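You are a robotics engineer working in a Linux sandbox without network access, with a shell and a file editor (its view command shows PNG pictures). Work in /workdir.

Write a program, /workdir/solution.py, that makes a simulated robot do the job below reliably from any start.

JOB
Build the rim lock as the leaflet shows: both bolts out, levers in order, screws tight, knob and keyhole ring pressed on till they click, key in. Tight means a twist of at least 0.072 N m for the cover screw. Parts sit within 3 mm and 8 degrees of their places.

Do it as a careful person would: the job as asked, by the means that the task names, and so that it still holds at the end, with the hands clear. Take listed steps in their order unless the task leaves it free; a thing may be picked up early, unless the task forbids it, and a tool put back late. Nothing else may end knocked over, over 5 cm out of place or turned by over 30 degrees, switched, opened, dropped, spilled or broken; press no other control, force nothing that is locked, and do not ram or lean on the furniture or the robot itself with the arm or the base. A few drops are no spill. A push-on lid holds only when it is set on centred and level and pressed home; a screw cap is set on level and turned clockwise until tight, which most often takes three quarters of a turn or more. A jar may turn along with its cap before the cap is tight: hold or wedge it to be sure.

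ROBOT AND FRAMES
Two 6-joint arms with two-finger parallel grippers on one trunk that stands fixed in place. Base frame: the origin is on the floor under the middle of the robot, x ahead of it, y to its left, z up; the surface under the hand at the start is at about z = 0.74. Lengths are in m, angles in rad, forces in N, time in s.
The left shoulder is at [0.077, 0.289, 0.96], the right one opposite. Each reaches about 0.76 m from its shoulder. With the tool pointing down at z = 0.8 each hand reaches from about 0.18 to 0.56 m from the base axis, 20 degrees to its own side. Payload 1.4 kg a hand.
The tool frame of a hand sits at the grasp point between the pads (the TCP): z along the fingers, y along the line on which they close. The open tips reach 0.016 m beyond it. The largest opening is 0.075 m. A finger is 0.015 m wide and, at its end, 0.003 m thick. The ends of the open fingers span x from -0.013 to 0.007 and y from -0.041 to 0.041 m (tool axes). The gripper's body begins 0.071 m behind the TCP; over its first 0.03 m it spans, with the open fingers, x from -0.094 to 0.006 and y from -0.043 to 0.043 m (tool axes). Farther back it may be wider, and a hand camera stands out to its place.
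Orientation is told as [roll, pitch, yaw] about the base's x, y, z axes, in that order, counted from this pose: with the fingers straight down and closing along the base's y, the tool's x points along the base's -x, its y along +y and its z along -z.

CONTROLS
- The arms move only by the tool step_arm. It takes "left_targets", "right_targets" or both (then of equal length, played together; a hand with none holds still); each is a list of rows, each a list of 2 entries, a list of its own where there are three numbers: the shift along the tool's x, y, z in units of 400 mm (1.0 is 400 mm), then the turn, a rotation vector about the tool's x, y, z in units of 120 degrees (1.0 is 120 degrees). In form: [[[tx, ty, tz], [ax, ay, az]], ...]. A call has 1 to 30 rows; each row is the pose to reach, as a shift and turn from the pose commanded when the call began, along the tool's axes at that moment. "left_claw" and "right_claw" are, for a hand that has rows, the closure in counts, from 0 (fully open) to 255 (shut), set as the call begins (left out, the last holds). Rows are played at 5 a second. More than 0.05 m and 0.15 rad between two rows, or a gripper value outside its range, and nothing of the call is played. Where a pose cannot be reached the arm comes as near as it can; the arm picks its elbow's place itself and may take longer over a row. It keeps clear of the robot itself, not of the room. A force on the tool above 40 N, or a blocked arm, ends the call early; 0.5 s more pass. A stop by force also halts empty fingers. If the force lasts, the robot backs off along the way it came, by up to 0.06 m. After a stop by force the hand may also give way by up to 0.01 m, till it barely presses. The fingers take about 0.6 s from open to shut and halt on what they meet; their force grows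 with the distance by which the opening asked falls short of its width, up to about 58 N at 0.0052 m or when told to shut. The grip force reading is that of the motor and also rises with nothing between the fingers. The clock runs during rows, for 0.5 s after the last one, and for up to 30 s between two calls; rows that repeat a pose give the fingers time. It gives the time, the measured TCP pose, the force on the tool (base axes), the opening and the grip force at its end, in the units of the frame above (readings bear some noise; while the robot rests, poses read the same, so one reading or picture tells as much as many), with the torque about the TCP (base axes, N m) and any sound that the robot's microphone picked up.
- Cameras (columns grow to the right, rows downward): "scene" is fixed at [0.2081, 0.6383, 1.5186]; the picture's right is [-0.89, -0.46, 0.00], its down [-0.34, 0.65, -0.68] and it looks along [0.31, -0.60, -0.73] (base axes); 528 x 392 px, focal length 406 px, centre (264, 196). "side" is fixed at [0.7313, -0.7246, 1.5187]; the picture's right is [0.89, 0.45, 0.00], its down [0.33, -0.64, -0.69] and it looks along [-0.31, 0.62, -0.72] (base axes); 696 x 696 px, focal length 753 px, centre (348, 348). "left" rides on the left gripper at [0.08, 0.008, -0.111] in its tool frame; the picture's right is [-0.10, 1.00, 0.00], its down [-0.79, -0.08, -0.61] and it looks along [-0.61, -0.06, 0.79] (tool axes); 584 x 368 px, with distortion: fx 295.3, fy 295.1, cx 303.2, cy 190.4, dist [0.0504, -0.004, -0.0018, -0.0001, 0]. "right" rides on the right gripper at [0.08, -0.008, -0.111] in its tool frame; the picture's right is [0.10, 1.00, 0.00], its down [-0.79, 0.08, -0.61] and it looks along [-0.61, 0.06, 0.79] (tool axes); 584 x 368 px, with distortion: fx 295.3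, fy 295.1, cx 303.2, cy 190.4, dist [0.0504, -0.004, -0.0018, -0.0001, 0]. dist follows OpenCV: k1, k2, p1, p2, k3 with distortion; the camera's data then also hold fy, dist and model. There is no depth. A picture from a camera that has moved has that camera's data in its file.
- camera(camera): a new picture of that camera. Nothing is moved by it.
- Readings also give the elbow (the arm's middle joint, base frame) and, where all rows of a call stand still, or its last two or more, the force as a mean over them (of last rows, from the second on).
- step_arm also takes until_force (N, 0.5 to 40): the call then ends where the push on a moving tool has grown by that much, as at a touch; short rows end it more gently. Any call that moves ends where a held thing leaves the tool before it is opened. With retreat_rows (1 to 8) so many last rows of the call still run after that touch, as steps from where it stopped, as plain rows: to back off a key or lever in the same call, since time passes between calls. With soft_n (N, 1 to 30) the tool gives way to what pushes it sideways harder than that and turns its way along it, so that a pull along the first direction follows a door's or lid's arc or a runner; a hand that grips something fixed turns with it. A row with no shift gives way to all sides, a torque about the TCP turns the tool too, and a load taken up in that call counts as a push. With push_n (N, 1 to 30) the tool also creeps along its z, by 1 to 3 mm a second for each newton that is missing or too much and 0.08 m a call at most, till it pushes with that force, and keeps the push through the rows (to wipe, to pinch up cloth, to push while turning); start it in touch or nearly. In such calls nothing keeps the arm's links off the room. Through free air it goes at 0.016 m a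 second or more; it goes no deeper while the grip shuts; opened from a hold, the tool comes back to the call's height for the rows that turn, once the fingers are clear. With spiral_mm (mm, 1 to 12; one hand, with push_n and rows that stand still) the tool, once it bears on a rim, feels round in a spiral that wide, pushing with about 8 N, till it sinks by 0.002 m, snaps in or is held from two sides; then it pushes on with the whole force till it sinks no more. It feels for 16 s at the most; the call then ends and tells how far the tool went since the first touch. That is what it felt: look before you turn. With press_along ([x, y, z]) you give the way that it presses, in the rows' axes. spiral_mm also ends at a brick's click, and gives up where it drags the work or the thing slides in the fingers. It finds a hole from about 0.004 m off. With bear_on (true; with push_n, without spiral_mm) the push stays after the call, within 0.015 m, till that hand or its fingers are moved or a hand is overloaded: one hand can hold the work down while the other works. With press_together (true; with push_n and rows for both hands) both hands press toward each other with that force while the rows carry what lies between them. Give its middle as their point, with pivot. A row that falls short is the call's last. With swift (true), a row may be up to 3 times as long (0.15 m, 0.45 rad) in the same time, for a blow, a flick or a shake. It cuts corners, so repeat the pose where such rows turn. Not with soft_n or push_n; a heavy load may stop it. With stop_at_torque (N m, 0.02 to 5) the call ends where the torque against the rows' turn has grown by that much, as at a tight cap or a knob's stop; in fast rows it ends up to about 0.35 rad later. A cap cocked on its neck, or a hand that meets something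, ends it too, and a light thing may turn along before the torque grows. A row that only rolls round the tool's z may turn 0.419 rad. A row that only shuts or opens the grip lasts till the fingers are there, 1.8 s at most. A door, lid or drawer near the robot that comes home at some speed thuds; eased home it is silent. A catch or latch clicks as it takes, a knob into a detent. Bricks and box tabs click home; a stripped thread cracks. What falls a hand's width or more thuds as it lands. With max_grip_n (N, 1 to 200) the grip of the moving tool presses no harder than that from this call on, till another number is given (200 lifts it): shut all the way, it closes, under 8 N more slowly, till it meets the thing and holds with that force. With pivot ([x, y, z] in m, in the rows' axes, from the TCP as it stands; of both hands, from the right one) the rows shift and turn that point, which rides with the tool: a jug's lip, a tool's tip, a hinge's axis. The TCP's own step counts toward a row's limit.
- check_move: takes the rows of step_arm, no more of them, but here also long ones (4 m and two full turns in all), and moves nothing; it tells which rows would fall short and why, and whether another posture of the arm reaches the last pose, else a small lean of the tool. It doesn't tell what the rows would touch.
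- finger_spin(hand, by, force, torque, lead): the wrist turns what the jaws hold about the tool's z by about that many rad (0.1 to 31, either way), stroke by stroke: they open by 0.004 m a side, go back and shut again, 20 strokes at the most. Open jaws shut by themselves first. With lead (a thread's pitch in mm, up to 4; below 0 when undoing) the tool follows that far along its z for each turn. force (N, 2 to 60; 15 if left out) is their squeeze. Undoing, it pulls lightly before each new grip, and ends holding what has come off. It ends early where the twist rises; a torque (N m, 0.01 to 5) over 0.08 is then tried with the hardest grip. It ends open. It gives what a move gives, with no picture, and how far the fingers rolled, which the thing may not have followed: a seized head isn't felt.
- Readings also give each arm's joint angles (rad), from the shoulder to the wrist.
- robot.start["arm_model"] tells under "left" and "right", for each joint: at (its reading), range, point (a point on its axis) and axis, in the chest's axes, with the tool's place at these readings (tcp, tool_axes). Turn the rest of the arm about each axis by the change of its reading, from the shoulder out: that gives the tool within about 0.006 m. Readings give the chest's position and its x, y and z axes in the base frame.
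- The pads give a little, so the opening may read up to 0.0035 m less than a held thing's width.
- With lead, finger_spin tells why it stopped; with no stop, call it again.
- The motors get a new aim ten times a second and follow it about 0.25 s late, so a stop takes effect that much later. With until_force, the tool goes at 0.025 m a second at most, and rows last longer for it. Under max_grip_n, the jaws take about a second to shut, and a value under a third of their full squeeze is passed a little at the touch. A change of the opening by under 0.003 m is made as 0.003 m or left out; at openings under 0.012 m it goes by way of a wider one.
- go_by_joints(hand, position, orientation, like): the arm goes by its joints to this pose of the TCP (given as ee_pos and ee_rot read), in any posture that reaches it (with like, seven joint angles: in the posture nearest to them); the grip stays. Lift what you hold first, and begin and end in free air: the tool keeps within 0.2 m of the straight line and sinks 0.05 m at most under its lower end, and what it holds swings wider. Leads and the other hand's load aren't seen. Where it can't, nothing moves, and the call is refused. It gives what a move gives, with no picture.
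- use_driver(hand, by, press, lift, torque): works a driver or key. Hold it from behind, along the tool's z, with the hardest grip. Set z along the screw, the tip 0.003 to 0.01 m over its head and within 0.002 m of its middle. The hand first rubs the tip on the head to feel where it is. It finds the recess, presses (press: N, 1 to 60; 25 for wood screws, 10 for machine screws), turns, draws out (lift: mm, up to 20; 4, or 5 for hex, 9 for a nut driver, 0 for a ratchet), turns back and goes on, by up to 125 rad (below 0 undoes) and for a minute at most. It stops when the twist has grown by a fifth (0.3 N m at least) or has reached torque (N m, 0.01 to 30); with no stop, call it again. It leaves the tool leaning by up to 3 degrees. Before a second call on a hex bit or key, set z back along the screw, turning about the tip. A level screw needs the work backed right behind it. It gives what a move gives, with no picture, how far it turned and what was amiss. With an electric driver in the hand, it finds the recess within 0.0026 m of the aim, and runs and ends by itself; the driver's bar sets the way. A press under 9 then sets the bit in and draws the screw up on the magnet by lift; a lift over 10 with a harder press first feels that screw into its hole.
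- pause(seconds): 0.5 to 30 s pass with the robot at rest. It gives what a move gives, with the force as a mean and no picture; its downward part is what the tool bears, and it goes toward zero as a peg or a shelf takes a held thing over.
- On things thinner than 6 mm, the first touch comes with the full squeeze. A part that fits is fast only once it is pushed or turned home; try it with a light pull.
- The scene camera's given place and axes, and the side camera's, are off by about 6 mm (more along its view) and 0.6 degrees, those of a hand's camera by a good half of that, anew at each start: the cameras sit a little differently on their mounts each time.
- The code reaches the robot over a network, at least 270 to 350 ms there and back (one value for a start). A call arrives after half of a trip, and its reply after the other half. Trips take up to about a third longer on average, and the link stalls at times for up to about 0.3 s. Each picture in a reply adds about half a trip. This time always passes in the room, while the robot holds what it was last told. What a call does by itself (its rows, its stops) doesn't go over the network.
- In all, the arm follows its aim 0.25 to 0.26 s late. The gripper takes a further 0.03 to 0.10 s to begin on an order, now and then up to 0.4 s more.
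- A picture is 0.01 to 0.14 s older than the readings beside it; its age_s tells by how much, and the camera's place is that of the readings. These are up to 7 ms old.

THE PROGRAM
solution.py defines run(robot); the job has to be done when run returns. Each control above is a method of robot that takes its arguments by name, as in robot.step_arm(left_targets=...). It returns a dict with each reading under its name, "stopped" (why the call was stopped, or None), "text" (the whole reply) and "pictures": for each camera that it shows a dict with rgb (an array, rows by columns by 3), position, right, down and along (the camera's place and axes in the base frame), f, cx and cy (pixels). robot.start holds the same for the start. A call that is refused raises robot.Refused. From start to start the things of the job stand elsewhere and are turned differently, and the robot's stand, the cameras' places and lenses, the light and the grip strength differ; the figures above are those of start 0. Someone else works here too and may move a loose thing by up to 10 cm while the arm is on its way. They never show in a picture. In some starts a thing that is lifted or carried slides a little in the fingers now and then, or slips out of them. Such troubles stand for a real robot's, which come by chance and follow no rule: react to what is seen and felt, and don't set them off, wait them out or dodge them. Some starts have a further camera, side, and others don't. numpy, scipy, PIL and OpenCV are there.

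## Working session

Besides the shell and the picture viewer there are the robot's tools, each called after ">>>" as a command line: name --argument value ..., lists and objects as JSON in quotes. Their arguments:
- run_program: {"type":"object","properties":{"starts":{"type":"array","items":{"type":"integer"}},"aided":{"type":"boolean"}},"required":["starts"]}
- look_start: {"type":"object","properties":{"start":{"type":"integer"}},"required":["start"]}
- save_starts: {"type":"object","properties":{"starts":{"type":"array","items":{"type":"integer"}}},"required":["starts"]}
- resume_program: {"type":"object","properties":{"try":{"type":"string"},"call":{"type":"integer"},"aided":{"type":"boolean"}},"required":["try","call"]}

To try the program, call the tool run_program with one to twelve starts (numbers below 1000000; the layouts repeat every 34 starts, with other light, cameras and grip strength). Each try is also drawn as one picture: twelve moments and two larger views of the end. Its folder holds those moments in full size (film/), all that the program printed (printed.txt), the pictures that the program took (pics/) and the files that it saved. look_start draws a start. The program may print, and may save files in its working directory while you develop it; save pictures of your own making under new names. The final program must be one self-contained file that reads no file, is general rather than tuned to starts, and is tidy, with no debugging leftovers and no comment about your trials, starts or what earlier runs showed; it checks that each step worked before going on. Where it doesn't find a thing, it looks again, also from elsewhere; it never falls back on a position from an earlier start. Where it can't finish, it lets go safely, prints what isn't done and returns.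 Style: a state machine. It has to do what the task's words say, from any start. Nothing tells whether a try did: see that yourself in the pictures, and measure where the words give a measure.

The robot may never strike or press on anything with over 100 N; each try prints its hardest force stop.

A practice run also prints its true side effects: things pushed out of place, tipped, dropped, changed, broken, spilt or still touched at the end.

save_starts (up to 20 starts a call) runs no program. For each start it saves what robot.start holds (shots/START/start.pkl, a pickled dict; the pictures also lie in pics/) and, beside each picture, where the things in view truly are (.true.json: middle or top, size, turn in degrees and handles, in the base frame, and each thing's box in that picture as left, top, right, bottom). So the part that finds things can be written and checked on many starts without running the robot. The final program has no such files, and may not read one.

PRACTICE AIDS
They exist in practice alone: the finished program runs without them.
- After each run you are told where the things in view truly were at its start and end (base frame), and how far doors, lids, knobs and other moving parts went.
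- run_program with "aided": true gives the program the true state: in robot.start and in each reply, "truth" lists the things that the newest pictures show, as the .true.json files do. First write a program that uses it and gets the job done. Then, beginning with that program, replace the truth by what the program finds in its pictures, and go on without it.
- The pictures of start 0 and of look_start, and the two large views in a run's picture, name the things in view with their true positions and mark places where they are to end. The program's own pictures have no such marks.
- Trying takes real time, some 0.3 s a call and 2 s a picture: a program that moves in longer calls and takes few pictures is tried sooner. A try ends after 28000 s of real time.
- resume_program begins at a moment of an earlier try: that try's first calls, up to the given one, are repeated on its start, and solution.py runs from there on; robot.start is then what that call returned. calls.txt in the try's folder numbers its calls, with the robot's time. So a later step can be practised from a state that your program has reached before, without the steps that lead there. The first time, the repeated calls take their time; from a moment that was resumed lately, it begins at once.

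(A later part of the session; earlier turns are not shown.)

```bash
cd /workdir && cat src/l_job.py
```

```text
# ---------------------------------------------------------------- the job

class Job:
    """The state machine. Each state is a method that returns the next one, or None at the end."""
    PATIENCE = 12

    def __init__(self, robot):
        self.robot = robot
        self.bench = Bench([Arm(robot, side) for side in ("right", "left")])
        self.part = self.plan = self.hold = None
        self.last_seen = np.array([400.0, 0.0, TABLE])
        self.setbacks = 0

    def step(self, state):
        """Runs one state. A setback leads to recovery, and too many with one part to giving up."""
        try:
            return state()
        except (Setback, ValueError, self.robot.Refused) as setback:
            print(f"{state.__name__}: {setback}")
            self.setbacks += 1
            return self.recover if self.setbacks <= self.PATIENCE else self.give_up

    @property
    def home(self):
        return self.bench.case.where @ self.part.home

    @property
    def leniency(self):
        """With each setback, a little less has to show of a part for it to count as seen."""
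        return max(0.9 ** self.setbacks, 0.6)

    # ---- getting hold of a part

    def survey(self):
        for arm in self.bench.arms:
            arm.park()
        self.bench.survey()
        return self.next_part

    def next_part(self):
        self.part = next((part for part in self.bench.parts if not part.fitted), None)
        return self.examine if self.part else self.finish

    def examine(self):
        """Takes a close look at a steel part, since a scratch or a glint may pass for one from afar."""
        part = self.part
        if part.where is not None:
            self.last_seen = part.middle
        while part.where is not None and part.cue == "tint" and not self.sighted(self.bench.look_at(part.middle)):
            part.dismissed.append(part.middle)
            self.bench.locate(part, self.bench.views)
        return self.find if part.where is None else self.choose

    def sighted(self, view):
        """Corrects the pose of the lying part by a close picture, and tells whether that shows it."""
        part = self.part
        doubt = sigmas((1.5, 1.5, 1), (2, 2, 3)) if part.tumbled else sigmas((1.5, 1.5, 0.5), (0.3, 0.3, 3))
        yaws = [0] if part.is_round(part.where) else steps(9, 3)
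        score, where = track(self.bench.match([view], part, part.where), part.at_rest(part.where), pose(part.middle),
                             doubt, (steps(7, 1), steps(7, 1), [0], [0], [0], yaws))
        if score > self.leniency * part.least_score:
            part.where = where
        return part.where is where

    def confirm(self, view):
        if not self.sighted(view):
            raise Setback(f"the {self.part.name} is not where it was")

    def choose(self):
        self.plan = Planner(self.bench, self.part).best()
        if not np.isfinite(self.plan.cost):
            raise Setback(f"no hand can get at the {self.part.name}")
        return self.pick if self.plan.drag is None else self.drag

    def drag(self):
        arm, part, grip = self.bench.use(self.plan.arm), self.part, self.plan.grip
        arm.set_opening(grip.width)
        arm.travel(shifted(part.where @ grip.tool, 20 * Z))
        self.confirm(arm.look())
        arm.move(shifted(part.where @ grip.tool, 3 * Z), 4.0)
        arm.drag(self.plan.drag)
        part.where = shifted(part.where, self.plan.drag)
        self.setbacks += 1
        return self.find if self.setbacks <= self.PATIENCE else self.give_up

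    def pick(self):
        arm, part, grip = self.bench.use(self.plan.arm), self.part, self.plan.grip
        way = way_in(part.where @ grip.tool)
        arm.set_opening(grip.width + grip.slack + 6)
        arm.travel(shifted(part.where @ grip.tool, 45 * way))
        self.confirm(arm.look())
        arm.set_opening(grip.width + grip.slack)
        arm.settle(shifted(part.where @ grip.tool, 18 * way), 2.5, 16 * Z, way)
        self.confirm(arm.look())
        arm.land(part.where @ grip.tool, way, 12, hand_at(part.where @ grip.tool, grip.width)[:, 2].min() < TABLE + 1)
        self.take_hold(arm, grip, part.where)
        self.hold.inspect(arm.look())
        arm.move(shifted(arm.tool, 45 * Z), 8.0)
        arm.weigh()
        self.see_held()
        return self.fit if self.plan.stop is None else self.hand_over if self.plan.taker else self.set_down

    def take_hold(self, arm, grip, where):
        hold = Hold(self.bench, arm, self.part, grip, where)
        if not hold.firm:
            raise Setback(f"the fingers missed the {self.part.name}")
        self.hold = hold

    def see_held(self):
        """Looks at the part in the fingers, and returns the picture."""
        view = self.hold.arm.look()
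        if not self.hold.firm or self.hold.inspect(view) < 0.8 * self.leniency * self.part.least_score:
            raise Setback(f"the {self.part.name} is not in the fingers as it should be")
        return view

    def let_go(self, way):
        hold, self.hold = self.hold, None
        hold.let_go(way)

    def set_down(self):
        hold, stop, part = self.hold, self.plan.stop, self.part
        self.bench.use(hold.arm).travel(hold.tool_for(shifted(stop, 35 * Z)))
        hold.inspect(hold.arm.look())
        hold.bring(shifted(stop, 6 * Z), 2.0)
        hold.sink(stop, hold.arm.strain(apply(hold.in_hand, part.tip))[2])
        self.let_go(40 * way_in(hold.arm.tool))
        part.lay(part.where, 5)
        return self.choose if self.sighted(hold.arm.look()) else self.find

    def hand_over(self):
        giving, taker, grip, part = self.hold, self.plan.taker, self.plan.taker_grip, self.part
        giver = giving.arm
        giver.travel(giving.tool_for(self.plan.stop))
        self.see_held()
        taker.set_opening(grip.width + grip.slack)
        where = giving.where
        taker.travel(where @ grip.tool @ pose(-45 * Z))
        fingers = [(shape, giver.tool @ place) for shape, place in hand_shapes(giver.opening)]
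        for back in (18, 0):
            match = Match([taker.look()], part.shape, fingers, part.cue)
            frame = pose(apply(where, part.shape.centre), taker.tool[:3, :3])
            _, where = track(match, where, frame, sigmas(1.2, 1), (steps(5, 1), steps(5, 1), [0], [0], [0], steps(3, 3)))
            taker.settle(where @ grip.tool @ pose(-back * Z), 1.0)
        self.take_hold(taker, grip, where)
        giving.let_go(-45 * giver.tool[:3, 2])
        giver.park()
        self.see_held()
        return self.fit

    # ---- putting it in

    def sight_home(self):
        view = self.see_held()
        return self.bench.sight_lock(view, (self.part.shape, self.hold.where)) @ self.part.home

    def fit(self):
        hold, part, arm = self.hold, self.part, self.hold.arm
        if not Planner(self.bench, part).face_home(hold):
            raise Setback(f"the {part.name} sits badly in the fingers")
        arm.travel(hold.tool_for(shifted(self.home, Z * (part.entry + 18))))
        for _ in range(3):
            hold.bring(shifted(self.sight_home(), Z * (part.entry + 5)), 2.5)
            home = self.sight_home()
            arm.hop(shifted(arm.aim, Z * (part.entry + 3) - hold.offset(home)))
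            if hold.feel_in(shifted(home, Z * part.drop)):
                self.let_go(Z * (part.entry + 22))
                part.where = shifted(self.home, Z * (4 if part.finish == "screw" else 0))
                return self.fasten
            arm.move(hold.tool_for(shifted(home, Z * (part.entry + 12))), 8.0)
        raise Setback(f"the {part.name} would not go in")

    def fasten(self):
        if self.part.fast or not self.part.finish:
            return self.check
        return self.screw_down if self.part.finish == "screw" else self.press_home

    def press_home(self):
        part = self.part
        plan = Planner(self.bench, part).for_pressing()
        if not np.isfinite(plan.cost):
            raise Setback(f"no hand can press the {part.name} on")
        arm, grip = self.bench.use(plan.arm), plan.grip
        arm.set_opening(grip.width + grip.slack)
        arm.travel(shifted(self.home @ grip.tool, 25 * Z))
        home = shifted(self.bench.sight_lock(arm.look()) @ part.home, Z)
        arm.land(home @ grip.tool, Z, 12)
        self.take_hold(arm, grip, home)
        arm.press()
        if not arm.clicked:
            raise Setback(f"the {part.name} did not click")
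        self.let_go(Z * (part.entry + 22))
        return self.check

    def screw_down(self):
        spinner = Spinner(self.bench, self.part)
        height = spinner.measure()
        for _ in range(7):
            spinner.run_down(max(height, 1.0))
            height = spinner.measure()
            if height < 2 and spinner.tighten():
                self.part.fast = True
                return self.check
        raise Setback(f"the {self.part.name} would not tighten")

    def check(self):
        hunt = Hunt(self.bench, self.part, self.leniency)
        if not hunt.at_home():
            raise Setback(f"the {self.part.name} is not seen in its place")
        self.part.where = self.home
        self.bench.lock_views = [view.keep(self.bench.things) for view in hunt.views]
        return self.accept

    def accept(self):
        self.part.where, self.part.fitted = self.home, True
        self.plan, self.setbacks = None, 0
        return self.next_part

    # ---- setbacks

    def recover(self):
        """Gets the empty hands clear. A part that is still held is set down, and any other is looked for."""
        if self.plan:
            self.part.failed_grips += [grip.tool for grip in (self.plan.grip, self.plan.taker_grip) if grip]
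            self.plan = None
        if self.hold:
            self.hold.arm.take(self.robot.pause(seconds=1))
            if not self.hold.firm:
                self.part.where, self.hold = self.hold.where, None
        for arm in self.bench.arms:
            if not arm.parked and not (self.hold and self.hold.arm is arm):
                arm.withdraw()
        if self.part:
            return self.put_back if self.hold else self.find
        return self.next_part if self.bench.lock_views else self.survey

    def put_back(self):
        self.plan = Plan(stop=Planner(self.bench, self.part).way_down(self.hold))
        return self.set_down

    def find(self):
        part = self.part
        if part.where is not None:
            self.last_seen = part.middle
        if not Hunt(self.bench, part, self.leniency).find(self.last_seen):
            raise Setback(f"the {part.name} was not found")
        if not part.is_in(self.home):
            return self.choose
        return self.fasten if part.finish and not part.fast else self.accept

    def give_up(self):
        """Sets down what is held, gets the hands clear and says what is left to do."""
        if self.hold and self.step(self.put_back) == self.set_down:
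            self.step(self.set_down)
        self.hold = None
        self.step(self.recover)
        self.step(self.finish)
        print("Not done:", ", ".join(part.name for part in self.bench.parts if not part.fitted) or "parking the hands")

    def finish(self):
        for arm in self.bench.arms:
            arm.park()


def run(robot):
    job = Job(robot)
    state = job.survey
    while state:
        state = job.step(state)
```

```bash
cd /workdir && cat src/k_hold.py
```

```text
# ---------------------------------------------------------------- a part in a hand

def clipped(vector, length):
    return vector * min(1.0, length / (np.linalg.norm(vector) + 1e-9))


def track(match, guess, frame, doubt, *searches):
    """Score and pose of a thing that most likely lies at the guess, but may have moved within some ranges."""
    spreads = (1.5, 1, 0.7, 0.7)
    near = match.refine(guess, frame, doubt, spreads)
    best = match.score(near), near
    bar = 1.15 * best[0] + 0.03
    for ranges in searches:
        far = match.refine(match.search(guess, frame, *ranges), frame, 3 * doubt, spreads)
        if (score := match.score(far)) > bar:
            best, bar = (score, far), score
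    return best


class Hold:
    """A part between the fingers of one hand."""
    PRELOAD = 5.0
    SPOTS = np.dstack(np.meshgrid(steps(4, 0.25), steps(4, 0.25)))
    BELIEF = 1 / (1 + (SPOTS ** 2).sum(-1) / 3) ** 2

    def __init__(self, bench, arm, part, grip, where):
        """Shuts the fingers on a part that is at `where`."""
        self.bench, self.arm, self.part, self.grip = bench, arm, part, grip
        off = inv(arm.tool) @ where @ grip.tool
        self.in_hand = self.seat = pose(off[:3, 3] * (1, 0, 1), rot(rotvec(off[:3, :3]) * Y)) @ inv(grip.tool)
        arm.clicked = part.fast = False
        arm.load = apply(self.in_hand, part.shape.some(200))
        if grip.width < 13:
            arm.set_opening(0, 3)
        arm.set_opening(0)

    @property
    def where(self):
        return self.arm.tool @ self.in_hand

    @property
    def firm(self):
        return max(0.85 * self.grip.width - 3, 0.6) < self.arm.opening < self.grip.width + 2

    def tool_for(self, where):
        return where @ inv(self.in_hand)

    def inspect(self, view):
        """Measures how the part sits in the fingers, starting from where it was last seen to come to rest."""
        tool, where = self.arm.tool, self.arm.tool @ self.seat
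        up = (where[:3, :3] @ self.part.home[2, :3]) if self.grip.final else Z
        frame = pose(apply(tool, Z * 10), np.c_[unit(np.cross(tool[:3, 1], up)), tool[:3, 1],
                                                unit(np.cross(np.cross(tool[:3, 1], up), tool[:3, 1]))])
        score, where = track(self.bench.match([view], self.part, where), where, frame, sigmas((0.7, 0.4, 0.6), (0.7, 1.5, 1.5)),
                             (steps(6, 1), steps(1, 1), steps(6, 2), [0], steps(12, 2), steps(2, 2)),
                             (steps(2, 1), steps(1, 1), steps(2, 2), [0], steps(6, 2), steps(20, 1)))
        self.in_hand = inv(tool) @ where
        shift, angle = self.part.apart(self.seat, self.in_hand)
        if shift > 1.5 or angle > 2.5:
            self.seat = self.in_hand
        self.arm.load = apply(self.in_hand, self.part.shape.some(200))
        self.part.where = None
        return score

    def bring(self, where, within):
        self.arm.settle(self.tool_for(where), within, apply(self.in_hand, self.part.tip))

    def offset(self, goal):
        return apply(self.where, self.part.tip) - apply(goal, self.part.tip)

    def sink(self, goal, slack):
        """Lets the part down by stages, with a light load, and tells whether it got down to the goal."""
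        arm, tip = self.arm, apply(self.in_hand, self.part.tip)
        height, before = self.offset(goal)[2], np.inf
        while height > 0.3 and before - height > 1.2:
            arm.lower(arm.strain(tip)[2] - slack + min(height + 2, self.PRELOAD))
            height, before = self.offset(goal)[2], height
        return height < self.part.enough - self.part.drop

    def feel_in(self, goal, taps=20):
        """Sinks the part to the goal. Where it lands on a rim, it taps about for the way in."""
        arm, tip = self.arm, apply(self.in_hand, self.part.tip)
        slack, belief = arm.strain(tip)[2], self.BELIEF.copy()
        seated = self.sink(goal, slack)
        for _ in range(taps):
            if seated:
                break
            landed = self.offset(goal)
            belief *= 1 - 0.8 * np.exp(-((self.SPOTS - landed[:2]) ** 2).sum(-1) / 0.6)
            spot = self.SPOTS.reshape(-1, 2)[ndimage.gaussian_filter(belief, 1.5).argmax()]
            arm.hop(shifted(arm.aim, np.r_[clipped(spot - landed[:2], 2.5), 0]), self.PRELOAD + 4)
            seated = self.offset(goal)[2] < max(landed[2] - 1.5, self.part.enough - self.part.drop) and self.sink(goal, slack)
        return seated

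    def let_go(self, way):
        """Opens the fingers as far as there is room, and takes them away."""
        arm = self.arm
        self.part.where, self.part.fast = self.where, arm.clicked
        arm.play([arm.reading] * 2)
        openings = np.minimum(self.grip.width + np.arange(RELEASE, 12, 1.5), WIDEST)
        room = gaps(hand_at(arm.tool[None], openings), self.bench.others(self.part)).min(1)
        arm.set_opening(openings[np.argmax(np.minimum(room, (openings - self.grip.width) / 2))])
        arm.unload()
        arm.move(shifted(arm.tool, way), 8.0)
```

```bash
cd /workdir && cat src/f_arm.py
```

```text
# ---------------------------------------------------------------- one arm

def hand_points(opening):
    """Points on the fingers, palm, wrist and camera, in the tool's frame."""
    points = []
    for z in (16, 14, 11, 8, 4, 0, -5, -11, -18, -26, -37, -50):
        back, front, inner, outer = (np.interp(-z, -FINGER[:, 0], column) for column in FINGER.T[1:])
        points += [(x, side * (opening / 2 + y), z) for x in np.linspace(back, front, 5 if z > 6 else 7)
                   for y in (inner, outer) for side in (1, -1)]
    points += itertools.product(np.linspace(-94, 9, 6), np.linspace(-48, 48, 6), [-55])
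    points += itertools.product((-94, -44, 9), (-48, 48), (-80, -105))
    points += itertools.product((-85, -44, -5), (-38, 38), (-140, -200))
    points += itertools.product((40, 74, 102), (-20, 20), (-104, -132))
    return np.array(points)


def hand_shapes(opening):
    return [(FINGERS[side], pose((0, side * opening / 2, 0))) for side in (1, -1)] + [(PALM, pose())]


def platform_gap(points):
    """How far points stay from the platform that the arms stand on."""
    return np.maximum(points[..., 0] - 160, points[..., 2] - 860)


def glide(start, end, stride=30.0, with_start=False):
    """Evenly spaced poses on the straight way from start to end."""
    shift, swing = end[:3, 3] - start[:3, 3], rotvec(end[:3, :3] @ start[:3, :3].T)
    count = int(max(np.linalg.norm(shift) / stride, np.linalg.norm(swing) / 0.1)) + 1
    return [nudged(start, np.r_[shift, swing] * k / count, start[:3, 3]) for k in range(not with_start, count + 1)]


def way_in(tools):
    """The direction from which the open hand comes to a thing that lies on the bench."""
    return unit(Z - 2 * tools[..., :3, 2])


def camera_pose(picture):
    axes = np.array([picture["right"], picture["down"], picture["along"]]).T
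    return pose(np.array(picture["position"]) * 1000, Rotation.from_matrix(axes).as_matrix())


class Uncharted:
    """What is taken for granted about the bench until it has been surveyed."""
    HEADROOM = 90

    def roof(self, points):
        return TABLE + 35

    def leaflet_gap(self, points):
        return LEAFLET_FOOT + LEAFLET_SLOPE * (points[..., 2] - TABLE) - points[..., 0]


class Arm:
    """Moves one hand in true coordinates and takes its pictures.

    The motors' readings are off by a constant angle and a little sag at each joint, and the
    camera and the shoulder sit a little off their mounts. `errors` holds all that once it has
    been measured. The first joint also has some play, which is kept track of as it turns.
    """
    SAFE_HEIGHT = TABLE + 125
    LAG = np.array([2.2, 4.3, 1.5, 1.0, 3.7, 3.3]) / 1000
    ERROR_DOUBT = np.r_[np.radians([2.0] * 6), 5e-5, 8e-5, 2e-4, 2e-4, sigmas(0.8, 0.3), sigmas(5, 0.7)]
    PLAY = 0.0015
    STIFFNESS = np.array([80, 80, 80, 10, 10, 10]) * 1000.0
    ATTITUDES = [turn(Z, yaw) @ turn(Y, -tilt) @ turn(X, lean) @ HAND_DOWN
                 for yaw in range(-165, 180, 15) for tilt in (-20, -10, 0, 10, 20, 30) for lean in (-15, 0, 15)]

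    def __init__(self, robot, side):
        self.robot, self.side = robot, side
        self.sign = 1 if side == "left" else -1
        self.linkage = Linkage(robot.start["arm_model"][side], np.array(robot.start["chest position"]))
        self.swing, self.play_taken, self.clicked = 0.0, 0.0, False
        self.take(robot.start)
        self.lose_aim()
        self.mount = inv(self.reading) @ camera_pose(robot.start["pictures"][side])
        self.errors = np.zeros(len(self.ERROR_DOUBT))
        self.lag, self.load, self.droop = np.zeros(6), np.zeros((0, 3)), np.zeros(6)
        self.ground = Uncharted()

    def take(self, reply):
        """Keeps the readings of a reply."""
        orientation = Rotation.from_euler("xyz", reply[f"{self.side}_ee_rot"]).as_matrix() @ HAND_DOWN
        reading = pose(np.array(reply[f"{self.side}_ee_pos"]) * 1000, orientation)
        swing = self.linkage.joints(reading)[0]
        self.swing, self.play_taken = swing, np.clip(self.play_taken + self.swing - swing, -self.PLAY, self.PLAY)
        self.reading = nudged(reading, np.r_[0, 0, 0, Z * self.play_taken], self.linkage.base)
        self.opening = reply[f"{self.side}_opening"] * 1000
        self.clicked |= bool(re.search("heard:.*(snap|click)", reply["text"]))
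        self.reply = reply

    # ---- readings and true poses

    def camera(self, reading, errors):
        joints = self.linkage.joints(reading)
        frames = self.linkage.frames(joints)
        weight = apply(reading, (-44, 0, -110))
        levers = [np.cross(f[:3, k], f[:3, 3] - weight)[2] for f, k in zip(frames[1:5], Linkage.AXES[1:5])]
        joints += errors[:6] + np.r_[0, errors[6:10] * levers, 0]
        camera = self.linkage.tool(joints) @ self.mount @ pose(errors[10:13], rot(errors[13:16]))
        return nudged(camera, errors[16:], self.linkage.base)

    def true_pose(self, reading):
        return self.camera(reading, self.errors) @ inv(self.mount)

    @property
    def tool(self):
        return self.true_pose(self.reading)

    def rough_joints(self, tools):
        shoulder = nudged(pose(), self.errors[16:], self.linkage.base)
        mount = self.mount @ pose(self.errors[10:13], rot(self.errors[13:16]))
        return self.linkage.joints(inv(shoulder) @ tools @ self.mount @ inv(mount)) - self.errors[:6]

    def leeway(self, tools):
        return self.linkage.leeway(self.rough_joints(tools))

    def reading_for(self, tool):
        if self.leeway(tool) < -3:
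            raise Setback(f"a pose is out of the {self.side} arm's reach")
        reading = self.linkage.tool(self.rough_joints(tool))
        return reading @ inv(self.true_pose(reading)) @ tool

    # ---- moves

    def lose_aim(self):
        self.aim, self.aim_known = self.reading, False

    def try_play(self, aims, **options):
        """Commands a row of poses, given as the motors read them, and tells whether it was played to its end."""
        for chunk in np.array_split(np.array(aims), (len(aims) - 1) // 30 + 1):
            rows = [[list(s[:3, 3] / 400), list(np.degrees(rotvec(s[:3, :3])) / 120)] for s in inv(self.aim) @ chunk]
            self.take(self.robot.step_arm(**{f"{self.side}_targets": rows}, **options))
            for turned in np.nan_to_num(np.diff(self.linkage.joints(np.array([self.aim, *chunk])), axis=0)):
                self.lag = np.clip(self.lag + turned, -self.LAG, self.LAG)
            self.aim = chunk[-1]
            if self.reply["stopped"] or "out of reach" in self.reply["text"]:
                self.lose_aim()
                return False
        return True

    def play(self, aims, **options):
        if not self.try_play(aims, **options):
            raise Setback(self.reply["stopped"] or f"the {self.side} hand fell short of a pose")

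    def aim_for(self, target, start):
        """The aim that ends on a pose when coming from `start`: past it by as much as friction and load hold back."""
        joints, before = (self.linkage.joints(reading) for reading in (self.reading_for(target), start))
        return self.linkage.tool(joints + np.nan_to_num(self.LAG * np.tanh((joints - before) / 0.004)) + self.droop)

    def move(self, target, stride=15.0):
        self.play(glide(self.aim, self.aim_for(target, self.reading), stride))

    def as_read(self, way):
        """A true direction as the motors read it here."""
        return np.linalg.solve((np.array([self.true_pose(shifted(self.reading, axis))[:3, 3] for axis in (X, Y, Z)])
                                - self.tool[:3, 3]).T, way)

    def lower(self, depth, way=Z):
        self.play(glide(self.aim, shifted(self.aim, -depth * self.as_read(way)), 3.0))

    def aside(self):
        return turn(Z, np.degrees(self.swing) + 60) @ X * 4

    def hop(self, landing, height=4.0, way=Z):
        """Rises, and comes down on a new aim. It always swings in the same way, which makes the friction repeat."""
        up = self.as_read(way)
        self.play([*glide(shifted(self.aim, up * height), shifted(landing, up * height + self.aside()), 15.0, True),
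                   *glide(shifted(landing, up * (height + 2)), landing, 3.0, True)])

    def settle(self, target, within=1.0, point=(0, 0, 0), way=Z):
        """Hops onto a pose in free air, and again with a corrected aim, until a point of the tool lies that near its place."""
        landing = self.aim_for(target, shifted(self.reading_for(target), 6 * way + self.aside()))
        for _ in range(4):
            self.hop(landing, way=way)
            miss = twist_between(self.tool, target, point)
            if np.linalg.norm(miss[:3]) > 12:
                break
            if np.linalg.norm(miss[:3] - 0.6 * way * (miss[:3] @ way)) < within and np.linalg.norm(miss[3:]) < 0.012:
                return
            landing = nudged(self.aim, miss * (0.9, 0.9, 0.9, 0.6, 0.6, 0.6), apply(self.aim, point))
        if np.linalg.norm(miss[:3]) > 4:
            raise Setback(f"something is in the way of the {self.side} hand")

    def land(self, target, way, height, touch=False):
        """Lines the fingertips up at some height before a pose, and goes straight on to it, or till they touch there."""
        tips = 16 * Z
        self.settle(shifted(target, height * way), 0.7, tips, way)
        self.lower((apply(self.tool, tips) - apply(target, tips)) @ way + touch, way)
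        if (short := (self.tool - target)[2, 3] + touch) > 1.2:
            self.lower(min(short, 2.5))

    def strain(self, point):
        """How far the aim lies beyond where a point of the tool has got to."""
        return apply(self.aim, point) - apply(self.reading, point)

    def compliance(self):
        """By how much each joint's aim has to lead for every newton that the fingertips press straight down."""
        tips, down = apply(self.reading, 10 * Z), -self.as_read(Z)
        frames = self.linkage.frames(self.linkage.joints(self.reading))
        return np.array([np.cross(f[:3, k], tips - f[:3, 3]) @ down for f, k in zip(frames, Linkage.AXES)]) / self.STIFFNESS

    def press(self):
        """Presses straight down, harder and harder, till something clicks or the robot will press no more."""
        start, compliance = self.aim, self.compliance()
        for force in (6, 10, 14, 18, 22, 26, 30, 33, 40):
            aim = self.linkage.tool(self.linkage.joints(start) + compliance * force)
            if not self.try_play(glide(self.aim, aim, 6.0) + [aim] * 2):
                return
            if self.clicked:
                break
        self.play(glide(self.aim, start, 10.0))

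    def drag(self, by):
        """Bears lightly on what the fingertips touch, and draws it along."""
        start, self.droop = self.tool, 3.0 * self.compliance()
        self.move(start)
        self.move(shifted(start, by), 5.0)
        self.unload()
        self.move(shifted(self.tool, 20 * Z))

    def outline(self, joints):
        """Where the points of the hand and of its load truly are at some joint angles."""
        return apply(self.true_pose(self.linkage.tool(joints)), np.vstack([hand_points(self.opening), self.load]))

    def lifted(self, joints, rise, back):
        """Joint angles with the tool that much higher and nearer. At its limits the arm draws in and the wrist gives way."""
        inward = -turn(Z, np.degrees(joints[0])) @ X
        options = self.linkage.joints(np.array([shifted(self.linkage.tool(joints), Z * rise + inward * (back + by))
                                                for by in np.linspace(0, rise, 8)]))
        bent = np.nan_to_num(options[:, 2], nan=-np.pi) > min(joints[2], self.linkage.STRETCHED + 0.06) - 1e-6
        chosen = options[bent.argmax()] if bent.any() else joints
        return np.clip(chosen, self.linkage.limits[:, 0] + 0.02, self.linkage.limits[:, 1] - 0.02)

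    def route(self, start, end, level):
        """Joint angles for the way up, across and down. The hand and its load cross above a level, clear of the leaflet."""
        def climb(joints, back=0.0):
            rise = max(0.0, level - self.outline(joints)[:, 2].min())
            return [self.lifted(joints, by, back) for by in np.linspace(0, rise, int(rise / 20) + 2)]

        def leaflet_gap(way):
            return min(self.ground.leaflet_gap(self.outline(joints)).min() for joints in way)

        up, down = climb(start), climb(end)
        sweep = np.linspace(up[-1], down[-1], int(np.abs(down[-1] - up[-1]).max() / 0.09) + 2)
        for back in range(0, 200, 30):
            across = [climb(joints, back)[-1] for joints in sweep]
            if leaflet_gap(across) > min(20, leaflet_gap([up[-1], down[-1]]) - 4):
                break
        return up, across, down[::-1]

    def travel(self, target):
        """Goes to a pose in free air, no higher than it takes to clear what lies beneath the way."""
        start, end = self.linkage.joints(self.reading), self.linkage.joints(self.reading_for(target))
        points = np.vstack([self.outline(joints) for joints in self.route(start, end, self.SAFE_HEIGHT)[1]])
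        spare = (points[:, 2] - self.ground.roof(points)).min() - self.ground.HEADROOM
        up, across, down = self.route(start, end, self.SAFE_HEIGHT - max(spare, 0))
        if not self.aim_known:
            self.follow(self.linkage.tool(np.array(up)))
            self.regain_aim()
            up = up[-1:]
        self.follow(self.linkage.tool(np.array([*up[1:], *across, *down]) + self.droop))
        if len(self.load):
            self.weigh()

    def weigh(self):
        """Measures, in free air, by how much the load pulls the joints down."""
        behind = np.nan_to_num(self.linkage.joints(self.aim) - self.linkage.joints(self.reading) - self.lag)
        self.droop = behind - np.clip(behind, -self.LAG, self.LAG)

    def unload(self):
        self.load, self.droop = np.zeros((0, 3)), np.zeros(6)

    def follow(self, poses):
        self.play([aim for a, b in zip([self.aim, *poses], poses) for aim in glide(a, b, 40.0)])

    def regain_aim(self):
        """Commands an absolute pose, so that the relative rows count from a known one."""
        angles = Rotation.from_matrix(self.aim[:3, :3] @ HAND_DOWN).as_euler("xyz")
        self.take(self.robot.go_by_joints(hand=self.side, position=list(self.aim[:3, 3] / 1000),
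                                          orientation=list(angles)))
        self.aim_known = True

    def set_opening(self, width, force=200):
        claw = int(np.clip(round(255 * (1 - width / WIDEST)), 0, 255))
        for play in (self.try_play, self.play):
            if play([self.aim] * (4 if force > 8 else 8), max_grip_n=force, **{f"{self.side}_claw": claw}):
                break

    def open_wide(self):
        if self.opening < WIDEST - 1:
            self.set_opening(WIDEST)

    def withdraw(self):
        """Lets go of whatever the fingers may have caught, and takes them back and up as far as that can be done."""
        self.unload()
        self.try_play(glide(self.aim, self.reading))
        self.set_opening(self.opening + 4)
        self.try_play(glide(self.aim, shifted(self.reading, 30 * way_in(self.reading)), 8.0))

    @property
    def rest(self):
        return pose((230, self.sign * 400, 960), turn(Z, self.sign * 20) @ HAND_DOWN)

    @property
    def parked(self):
        return np.linalg.norm((self.tool - self.rest)[:3, 3]) < 40

    def park(self):
        if not self.parked:
            self.travel(self.rest)

    # ---- pictures

    def place(self, view):
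        """Sets the camera's pose and the hand's shapes of a picture by the present calibration."""
        view.camera = self.camera(view.reading, self.errors)
        view.hand = [(shape, inv(self.mount) @ where) for shape, where in view.shapes]

    def look(self):
        self.take(self.robot.pause(seconds=0.5))
        view = View(self.robot.camera(camera=self.side)["pictures"][self.side])
        view.arm, view.reading, view.shapes = self, self.reading, hand_shapes(self.opening)
        self.place(view)
        return view

    def find_eye(self, pictures):
        """Measures where the camera sits on the hand, from the mean of some pictures of the open fingers."""
        hand = pose(Z * 2 * TABLE)
        view = View(dict(pictures[0], rgb=np.mean([picture["rgb"] for picture in pictures], axis=0)), hand @ self.mount)
        match = Match([view], open_jaws(self.sign))
        jaws = match.search(hand, view.camera, steps(9, 0.6), steps(9, 0.6), steps(15, 1.5), [0], [0], [0])
        jaws = match.refine(jaws, view.camera, sigmas(4, 0.2), (2.5, 2, 1.5, 1, 0.7, 0.7, 0.7))
        self.mount = inv(jaws) @ view.camera

    def vantages(self, spot, distances):
        """Reachable poses from which the camera has a spot in plain sight, and how poor each view is."""
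        sight = self.mount[:3, :3] @ unit(np.array([0, -0.27, 1]))
        tools = np.array([pose(spot - r @ (self.mount[:3, 3] + sight * d), r) for d in distances for r in self.ATTITUDES])
        slants = np.degrees(np.arccos(-tools[:, 2, :3] @ sight))
        flaws = np.maximum(slants, 22) + np.repeat(distances, len(self.ATTITUDES)) / 8 - min(distances) / 8
        ok = self.leeway(tools) > 5
        points = apply_each(tools[ok], hand_points(WIDEST)[::3])
        ok[ok] = ((points[..., 2] > self.ground.roof(points) + 35) & (self.ground.leaflet_gap(points) > 15)
                  & (platform_gap(points) > 25)).all(1)
        return tools[ok], flaws[ok]

    def effort(self, tools):
        """Degrees by which the busiest joint has to turn to get to each pose."""
        return np.degrees(np.abs(self.rough_joints(tools) - self.linkage.joints(self.reading)).max(-1))

    def look_at(self, spot, distances):
        tools, flaws = self.vantages(spot, distances)
        if not len(tools):
            raise Setback(f"the {self.side} camera cannot be brought to a place")
        self.travel(tools[np.argmin(flaws + 0.25 * self.effort(tools))])
        return self.look()

    def stereo(self, spot, distances):
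        """Two poses that see a spot from well apart, and how poor the pair is."""
        tools, flaws = self.vantages(spot, distances)
        if not len(tools):
            return np.inf, []
        sights = unit(apply_each(tools, self.mount[None, :3, 3])[:, 0] - spot)
        some = np.argsort(flaws + 0.05 * self.effort(tools))[:400]
        apart = np.degrees(np.arccos(np.clip(sights[some] @ sights[some].T, -1, 1)))
        joints = np.degrees(self.rough_joints(tools[some]))
        costs = (flaws[some, None] + flaws[some] + 1.5 * np.maximum(32 - apart, 0)
                 + 0.05 * np.abs(joints[:, None] - joints).max(-1))
        return costs.min(), tools[some[list(np.unravel_index(costs.argmin(), costs.shape))]]
```

```bash
cd /workdir && cat src/k_hunt.py src/k_screw.py src/d_wfit.py
```

```text
# ---------------------------------------------------------------- looking for a part that has gone astray

def novelty(view, before):
    """From 0 to 1, how much each pixel differs from an earlier picture from the same place, shadows aside."""
    now = view.tints(0.9)
    then = sample(before.tints(0.9), before.project(view.ground(TABLE + 20)))
    then += np.median((now - then)[::4, ::4], axis=(0, 1))
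    low, high = (spread(then, np.ones((3, 3), np.uint8)) for spread in (cv2.erode, cv2.dilate))
    change = np.maximum(np.maximum(now - high, (low - now) * np.float32([0.25, 1, 1])), 0)
    return ramp(np.linalg.norm(change / (0.2, 0.06, 0.06), axis=2), 0.4, 1.1)


def jostled(poses, centre, spread, rng):
    """The poses, each shifted and turned at random about a point of the thing."""
    twists = rng.normal(size=(len(poses), 6)) * spread * (rng.random((len(poses), 6)) < 0.6)
    result = poses.copy()
    result[:, :3, :3] = rot(twists[:, 3:]) @ poses[:, :3, :3]
    result[:, :3, 3] += twists[:, :3] + (poses - result)[:, :3, :3] @ centre
    return result


class Hunt:
    """Looks for a part that may lie anywhere and anyhow, by its colour and by what has changed on the bench."""
    POINTS = 300

    def __init__(self, bench, part, leniency=1.0):
        self.bench, self.part, self.leniency = bench, part, leniency
        self.views, self.revisited, self.tried = [], {}, []

    # ---- pictures

    def add(self, view, before=None):
        """Works out, from -1 to 1, how much each pixel of a picture speaks for the part."""
        bench, part = self.bench, self.part
        view.materials = materials(view)
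        table, free, own = (view.materials[name] / np.float32(255) for name in ("table", "free", part.colour))
        alike = [thing for thing in bench.things if thing.colour == part.colour or thing is bench.case
                 or part.colour == "warm" and thing.shape is LEVER or part.colour in ("steel", "white")]
        known = silhouette(view, bench.others(part), 2) | (bench.clutter.gap(view.ground(TABLE + 3)) < 3)
        distinct = ~silhouette(view, bench.others(part, *set(bench.things) - set(alike)), 2)
        pro, con = np.where(known, own * distinct, 1 - table), table
        if before:
            stale = [(thing.shape, then) for thing, then in before.scene.items()
                     if then is not None and (thing is part or not np.array_equal(then, thing.where))]
            stale += [(thing.shape, thing.where) for thing, then in before.scene.items()
                      if thing.where is not None and thing is not part and not np.array_equal(then, thing.where)]
            fresh, changed = ~silhouette(view, stale, 3), novelty(view, before)
            pro = np.where(fresh, changed * (1 - table), pro)
            con = np.maximum(con, fresh * (1 - 0.7 * own))
        view.signs = (free * (pro - (1 - pro) * con)).astype(np.float32)
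        view.materials["sought"] = (127.5 + 127.5 * view.signs).astype(np.uint8)
        self.views.append(view)
        return view

    def revisit(self, before):
        if before not in self.revisited:
            view = self.bench.look_from(before.arm, before.arm.true_pose(before.reading))
            self.revisited[before] = self.add(self.bench.register(view) if before in self.bench.lock_views else view, before)
        return self.revisited[before]

    # ---- poses

    def agreement(self, views, where):
        """From -1 to 1, how much the pixels that a pose covers speak for the part."""
        points, others = apply(where, self.part.shape.some(self.POINTS)), self.bench.others(self.part)
        signs = np.concatenate([sample(view.signs, view.project(points))[view.sees(points + Z, others)] for view in views])
        return signs.sum() / (len(signs) + 10)

    def room(self, points):
        return np.minimum(gaps(points, self.bench.others(self.part)), points[..., 2] - TABLE)

    def likelihood(self, views, poses):
        """How well each pose covers the signs of the part, and rests on something without sinking into it."""
        shape = self.part.shape
        points = apply_each(poses, shape.some(self.POINTS))
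        cell, covered = 1.3 * np.sqrt(shape.area / self.POINTS), 0.0
        for view in views:
            uv = view.project(points)
            size = cell * view.focal[0] / np.linalg.norm(points[0, 0] - view.eye)
            cells = (uv // size).astype(int) % 32 @ (32, 1) + 1024 * np.arange(len(poses))[:, None]
            covered += (sample(view.signs, uv) / np.bincount(cells.ravel())[cells]).sum(1)
        room = self.room(points[:, :100] + Z)
        return covered * cell ** 2 / (shape.area / 4 * len(views)) - 2 * (room < 0).mean(1) - 0.03 * room.min(1).clip(2)

    def rough_poses(self, views, spot):
        """A few unlike poses near a spot that suit the signs, by random search."""
        part, shape, rng = self.part, self.part.shape, np.random.default_rng(0)
        square = np.tile(Rotation.create_group("O").as_matrix(), (100, 1, 1))
        turns = np.concatenate([Rotation.random(1200, random_state=0).as_matrix(),
                                spun(2, rng.uniform(0, 2 * np.pi, len(square)))[:, :3, :3] @ square])
        poses = np.array([lying(shape, r, TABLE) for r in turns])
        poses[:, :2, 3] += spot[:2] + rng.normal(size=(len(poses), 2)) * (4 + shape.radius / 5)
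        poses[:, 2, 3] += rng.uniform(-0.3, 1, len(poses)).clip(0) * min(self.bench.roof(spot[None])[0] - TABLE, 45)
        scores = np.concatenate([self.likelihood(views, some) for some in np.array_split(poses, 4)])
        for count, scale in zip(np.geomspace(120, 24, 22).astype(int), np.geomspace(1, 0.1, 22)):
            best = np.argsort(-scores)[:count]
            tries = jostled(np.repeat(poses[best], 9, 0), shape.centre, scale * sigmas(6 + shape.radius / 6, 25), rng)
            tries[::9] = poses[best]
            results = self.likelihood(views, tries).reshape(count, 9)
            poses, scores = tries[results.argmax(1) + 9 * np.arange(count)], results.max(1)
        unlike = []
        for where in poses[np.argsort(-scores)]:
            if all(np.dot(part.apart(where, other), (3, 1)) > 14 for other in unlike):
                unlike.append(where)
        middle = pose(shape.centre)
        flips = [unlike[0] @ middle @ pose(r=turn(axis, 180)) @ inv(middle) for axis in (X, Y, Z)]
        return unlike[:6] + flips

    def settled(self, views, where):
        """Slides a pose along the line of sight till it rests on something, since pictures tell distances poorly."""
        points, slides = apply(where, self.part.shape.skin), steps(10, 0.5)
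        sight = unit(sum(unit(view.eye - points.mean(0)) for view in views))
        room = self.room(points + slides[:, None, None] * sight).min(1)
        return shifted(where, sight * slides[np.argmin(np.abs(room - 0.3).clip(0.6) + np.abs(slides) / 4)])

    def polished(self, views, where):
        """Score and mean pose of the fits to each picture by itself, since each camera may be a little off."""
        centre = self.part.shape.centre
        matches = [self.bench.match([view], self.part, where) for view in views]
        fits = [match.refine(where, pose(apply(where, centre)), sigmas((1.5, 1.5, 0.5), 1.5)) for match in matches]
        twist = np.mean([twist_between(where, fit, centre) for fit in fits], axis=0)
        return np.mean([match.score(fit) for match, fit in zip(matches, fits)]), nudged(where, twist, apply(where, centre))

    def fit(self, views, guess):
        match, frame = self.bench.match(views, self.part, guess), pose(apply(guess, self.part.shape.centre), guess[:3, :3])
        swing = steps(1, 1) * min(8.0, 200 / self.part.shape.radius)
        found = match.search(guess, frame, *[steps(3, 1.5)] * 3, swing, swing, swing)
        found = match.refine(match.refine(found, frame, sigmas(2, 4)), frame, sigmas(2, 4), (1, 0.7, 0.7))
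        resting, floating = self.polished(views, self.settled(views, found)), self.polished(views, found)
        return resting if resting[0] > 0.85 * floating[0] else floating

    def convincing(self, score, agreement):
        return score > self.leniency * self.part.least_score and agreement > self.leniency * 0.3 - 0.2

    def examine(self, spot):
        """Takes a close look at a spot, and tells whether the part is there."""
        bench, part = self.bench, self.part
        self.tried.append(spot)
        close = [self.add(bench.register(view) if bench.over_lock(spot, 70) else view) for view in bench.look_twice(spot)]
        if not close:
            return False
        if bench.over_lock(spot, 40):
            close += map(self.revisit, bench.lock_views)
        views = list(dict.fromkeys(close + best_views(list(self.revisited.values()), part.shape, pose(spot), [], 2)))
        home, guesses = bench.case.where @ part.home, self.rough_poses(views, spot)
        guesses += [home] if bench.over_lock(spot, 0) else [part.nearest_rest(guess) for guess in guesses[:1] + guesses[-3:]]
        fits = [self.fit(close, guess) for guess in guesses]
        merits = ([score + 0.06 * (part.rests_at(where, 3) or part.apart(where, home)[0] < 3) for score, where in fits]
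                  + 0.2 * self.likelihood(views, np.array([where for _, where in fits])))
        score, where = fits[merits.argmax()]
        if not self.convincing(score, self.agreement(views, where)):
            return False
        part.lay(where, 2.5)
        return True

    # ---- searches

    def suspects(self, last):
        """The spots at which the pictures show signs of the part, the likeliest first."""
        shape, chart = self.part.shape, Chart(list(self.revisited.values()), TABLE + 12)
        size = (3 + shape.radius / 2.5) / Chart.CELL
        shares = cv2.GaussianBlur(chart.of("sought").clip(0), (0, 0), size) * 2 * np.pi * (size * Chart.CELL) ** 2 / (shape.area / 6)
        peaks = (shares == ndimage.maximum_filter(shares, int(3 * size))) & (shares > 0.15)
        ranks = np.abs(np.log(shares[peaks])) + np.linalg.norm((chart.cells[peaks] - last)[:, :2], axis=1) / 150
        return [spot for spot in chart.cells[peaks][np.argsort(ranks)]
                if all(np.linalg.norm(spot - other) > 15 for other in self.tried)]

    def search(self, befores, last):
        for before in befores:
            self.revisit(before)
        return any(self.examine(spot) for spot in self.suspects(last)[:3])

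    def find(self, last):
        """Looks near where the part was last, then all over the bench, and then once more from other places."""
        bench, self.part.where = self.bench, None
        near = best_views(bench.bench_views, COVER, flat(*last[:2], TABLE), [], 2)
        first = bench.lock_views + near[:1] if bench.over_lock(last, 90) else near
        if self.search(first, last) or self.search(bench.lock_views + bench.bench_views, last):
            return True
        self.part.dismissed.clear()
        return bench.locate(self.part, bench.look_round())

    def at_home(self):
        """Looks at the lock from two sides, and tells whether the part is in its place."""
        bench, part = self.bench, self.part
        views, home = [self.revisit(before) for before in bench.lock_views], bench.case.where @ part.home
        score, part.where = track(bench.match(views, part, home), home, pose(apply(home, part.shape.centre)),
                                  sigmas((1, 1, 1), (1.5, 1.5, 2)), (steps(6, 1), steps(6, 1), steps(3, 3), [0], [0], steps(9, 3)))
        return self.convincing(score, self.agreement(views, part.where)) and part.is_in(home)


# ---------------------------------------------------------------- turning a screw with the fingers

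class Spinner:
    """One hand, upright over a screw that stands in its hole."""
    YAWS = np.arange(360, -360, -7.5)
    PITCH, TIGHT = 0.7, 0.1
    OPEN, SHUT = 19.0, 6.5

    def __init__(self, bench, screw):
        self.bench, self.screw = bench, screw
        self.home = bench.case.where @ screw.home
        self.arm = bench.use(max(bench.arms, key=lambda arm: len(self.sweep(arm))))
        self.yaws = self.sweep(self.arm)
        if len(self.yaws) < 8:
            raise Setback(f"no hand can turn the {screw.name}")

    def tools(self, yaws):
        """Poses with the fingertips round the head, just above the cover."""
        return np.array([pose(apply(self.home, Z * 31), turn(Z, yaw) @ HAND_DOWN) for yaw in yaws])

    def sweep(self, arm):
        """The longest clockwise run of yaws that an arm can go through."""
        tools = self.tools(self.YAWS)
        runs, count = ndimage.label(np.minimum(arm.leeway(tools), arm.leeway(moved(tools, 18 * Z))) > 3)
        return max((self.YAWS[runs == k + 1] for k in range(count)), key=len, default=[])

    def measure(self):
        """Looks at the screw, and tells how far it stands above its seat."""
        self.arm.set_opening(self.OPEN)
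        self.arm.travel(shifted(self.tools(self.yaws)[0], 14 * Z))
        view = self.arm.look()
        self.home = self.bench.sight_lock(view) @ self.screw.home
        guess = shifted(self.home, Z * (self.screw.where - self.home)[2, 3])
        score, self.screw.where = track(Match([view], SCREW, self.bench.others(self.screw)), guess, self.home,
                                        sigmas((0.4, 0.4, 2), (3, 3, 0.1)), ([0], [0], steps(8, 1), [0], [0], [0]))
        if score < 0.22:
            raise Setback(f"the {self.screw.name} is not in its hole")
        return (self.screw.where - self.home)[2, 3]

    def run_down(self, depth):
        """Turns the screw in, stroke by stroke, by about that depth or till it grows stiff."""
        arm, tools = self.arm, self.tools(self.yaws)
        aims = [arm.aim_for(tool, arm.reading_for(before)) for before, tool in zip(tools, tools[1:])]
        arm.land(tools[0], Z, 10)
        start = arm.aim
        for _ in range(int(depth / self.PITCH * len(self.YAWS) / 2 / len(aims)) + 1):
            start = shifted(start, 0.7 * twist_between(arm.tool, tools[0], 16 * Z)[:3])
            arm.set_opening(self.SHUT)
            gripped = arm.opening > self.SHUT + 0.3
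            stiff = gripped and not arm.try_play(aims, stop_at_torque=self.TIGHT + 0.04)
            arm.set_opening(self.OPEN)
            if stiff or not gripped:
                break
            arm.play([shifted(aim, 4 * Z) for aim in (*aims[::-3], start, start)], swift=True)
            arm.play([shifted(start, 2 * Z), start])
        arm.move(shifted(arm.tool, 14 * Z))

    def tighten(self):
        """Turns on with the wrist's own feel for the twist, and tells whether that rose to the full torque at once."""
        arm = self.arm
        arm.land(self.tools(self.yaws)[0], Z, 10)
        arm.take(arm.robot.finger_spin(hand=arm.side, by=2.0, force=20, torque=self.TIGHT, lead=self.PITCH))
        rolled = re.search(r"fingers rolled: (-?[\d.]+)", arm.reply["text"])
        tight = "rose to the torque" in arm.reply["text"] and bool(rolled) and abs(float(rolled[1])) < 0.8
        arm.lose_aim()
        arm.move(shifted(arm.tool, 16 * Z))
        return tight

def twist_about(frame, twist):
    """The motion, in the base frame, of a twist given in the axes of `frame`."""
    return frame @ pose(twist[:3], rot(twist[3:])) @ inv(frame)


def pixel_motion(view, points, frame):
    """How the points' pixels move with each of the six parts of a twist."""
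    axes = frame[:3, :3].T
    moves = [*axes, *np.cross(axes[:, None], points - frame[:3, 3])]
    uv = view.project(points)
    return np.stack([(view.project(points + 1e-3 * move) - uv) * 1e3 for move in moves], -1)


class Match:
    """Lays a shape's edges over those in some pictures."""

    def __init__(self, views, shape, others=(), cue="shade"):
        self.views, self.shape, self.others, self.cue = views, shape, others, cue
        self.covariance = None

    def _edges(self, where, most):
        """For each picture, up to `most` of the visible edge pieces in the shape's own frame."""
        for view in self.views:
            points, tangents = view.visible_edges(self.shape, where, self.others, most)
            if len(points) > 5:
                yield view, points, tangents

    def search(self, guess, frame, *ranges):
        """The best of the poses on a grid of twists (six ranges, in mm and degrees) about `frame`."""
        twists = np.array(list(itertools.product(*ranges))) * sigmas(1, 1)
        total = -1e-4 * np.linalg.norm(twists, axis=1)
        for view, points, tangents in self._edges(guess, 500):
            points, tangents = apply(guess, points), tangents @ guess[:3, :3].T
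            uv, normals, lengths = view.outline(points, tangents)
            motion = pixel_motion(view, points, frame).reshape(-1, 6)
            for chunk in np.array_split(np.arange(len(twists)), len(twists) // 2000 + 1):
                moved = uv + (twists[chunk] @ motion.T).reshape(len(chunk), -1, 2)
                contrast = view.contrast(moved, normals, self.cue, coarse=True)
                total[chunk] += (contrast / (contrast + 2)) @ np.minimum(lengths, 1.5)
        return twist_about(frame, twists[total.argmax()]) @ guess

    def refine(self, guess, frame, doubt, spreads=(2.5, 1.5, 1, 0.7, 0.7)):
        """Least-squares pose near the guess; `doubt` holds the guess's spread in the axes of `frame`."""
        twist, where = np.zeros(6), guess
        for step, spread in enumerate(spreads):
            if step in (0, len(spreads) - 2):
                edges = list(self._edges(where, 2500))
            normal, pull = np.diag(doubt ** -2.0), -twist / doubt ** 2
            for view, points, tangents in edges:
                points = apply(where, points)
                uv, normals, lengths = view.outline(points, tangents @ where[:3, :3].T)
                offsets, trust = view.edge_offsets(uv, normals, spread, self.cue)
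                rows = np.einsum("nik,ni->nk", pixel_motion(view, points, frame), normals)
                weights = trust * np.minimum(lengths, 1.5) / (2 + spread ** 2)
                normal += (rows.T * weights) @ rows
                pull += rows.T @ (weights * offsets)
            twist += np.linalg.solve(normal, pull * (1.5 if step < len(spreads) - 1 else 1))
            where = twist_about(frame, twist) @ guess
        axes = np.kron(np.eye(2), frame[:3, :3])
        self.covariance = axes @ np.linalg.inv(normal) @ axes.T
        return where

    def score(self, where):
        """The share, from 0 to 1, of the shape's visible edges that the pictures bear out."""
        found, expected = 0.0, 15.0
        for view, points, tangents in self._edges(where, 1500):
            uv, normals, lengths = view.outline(apply(where, points), tangents @ where[:3, :3].T)
            found += view.edge_offsets(uv, normals, 0.7, self.cue)[1] @ np.minimum(lengths, 1.5)
            expected += np.minimum(lengths, 1.5).sum()
        return found / expected
```

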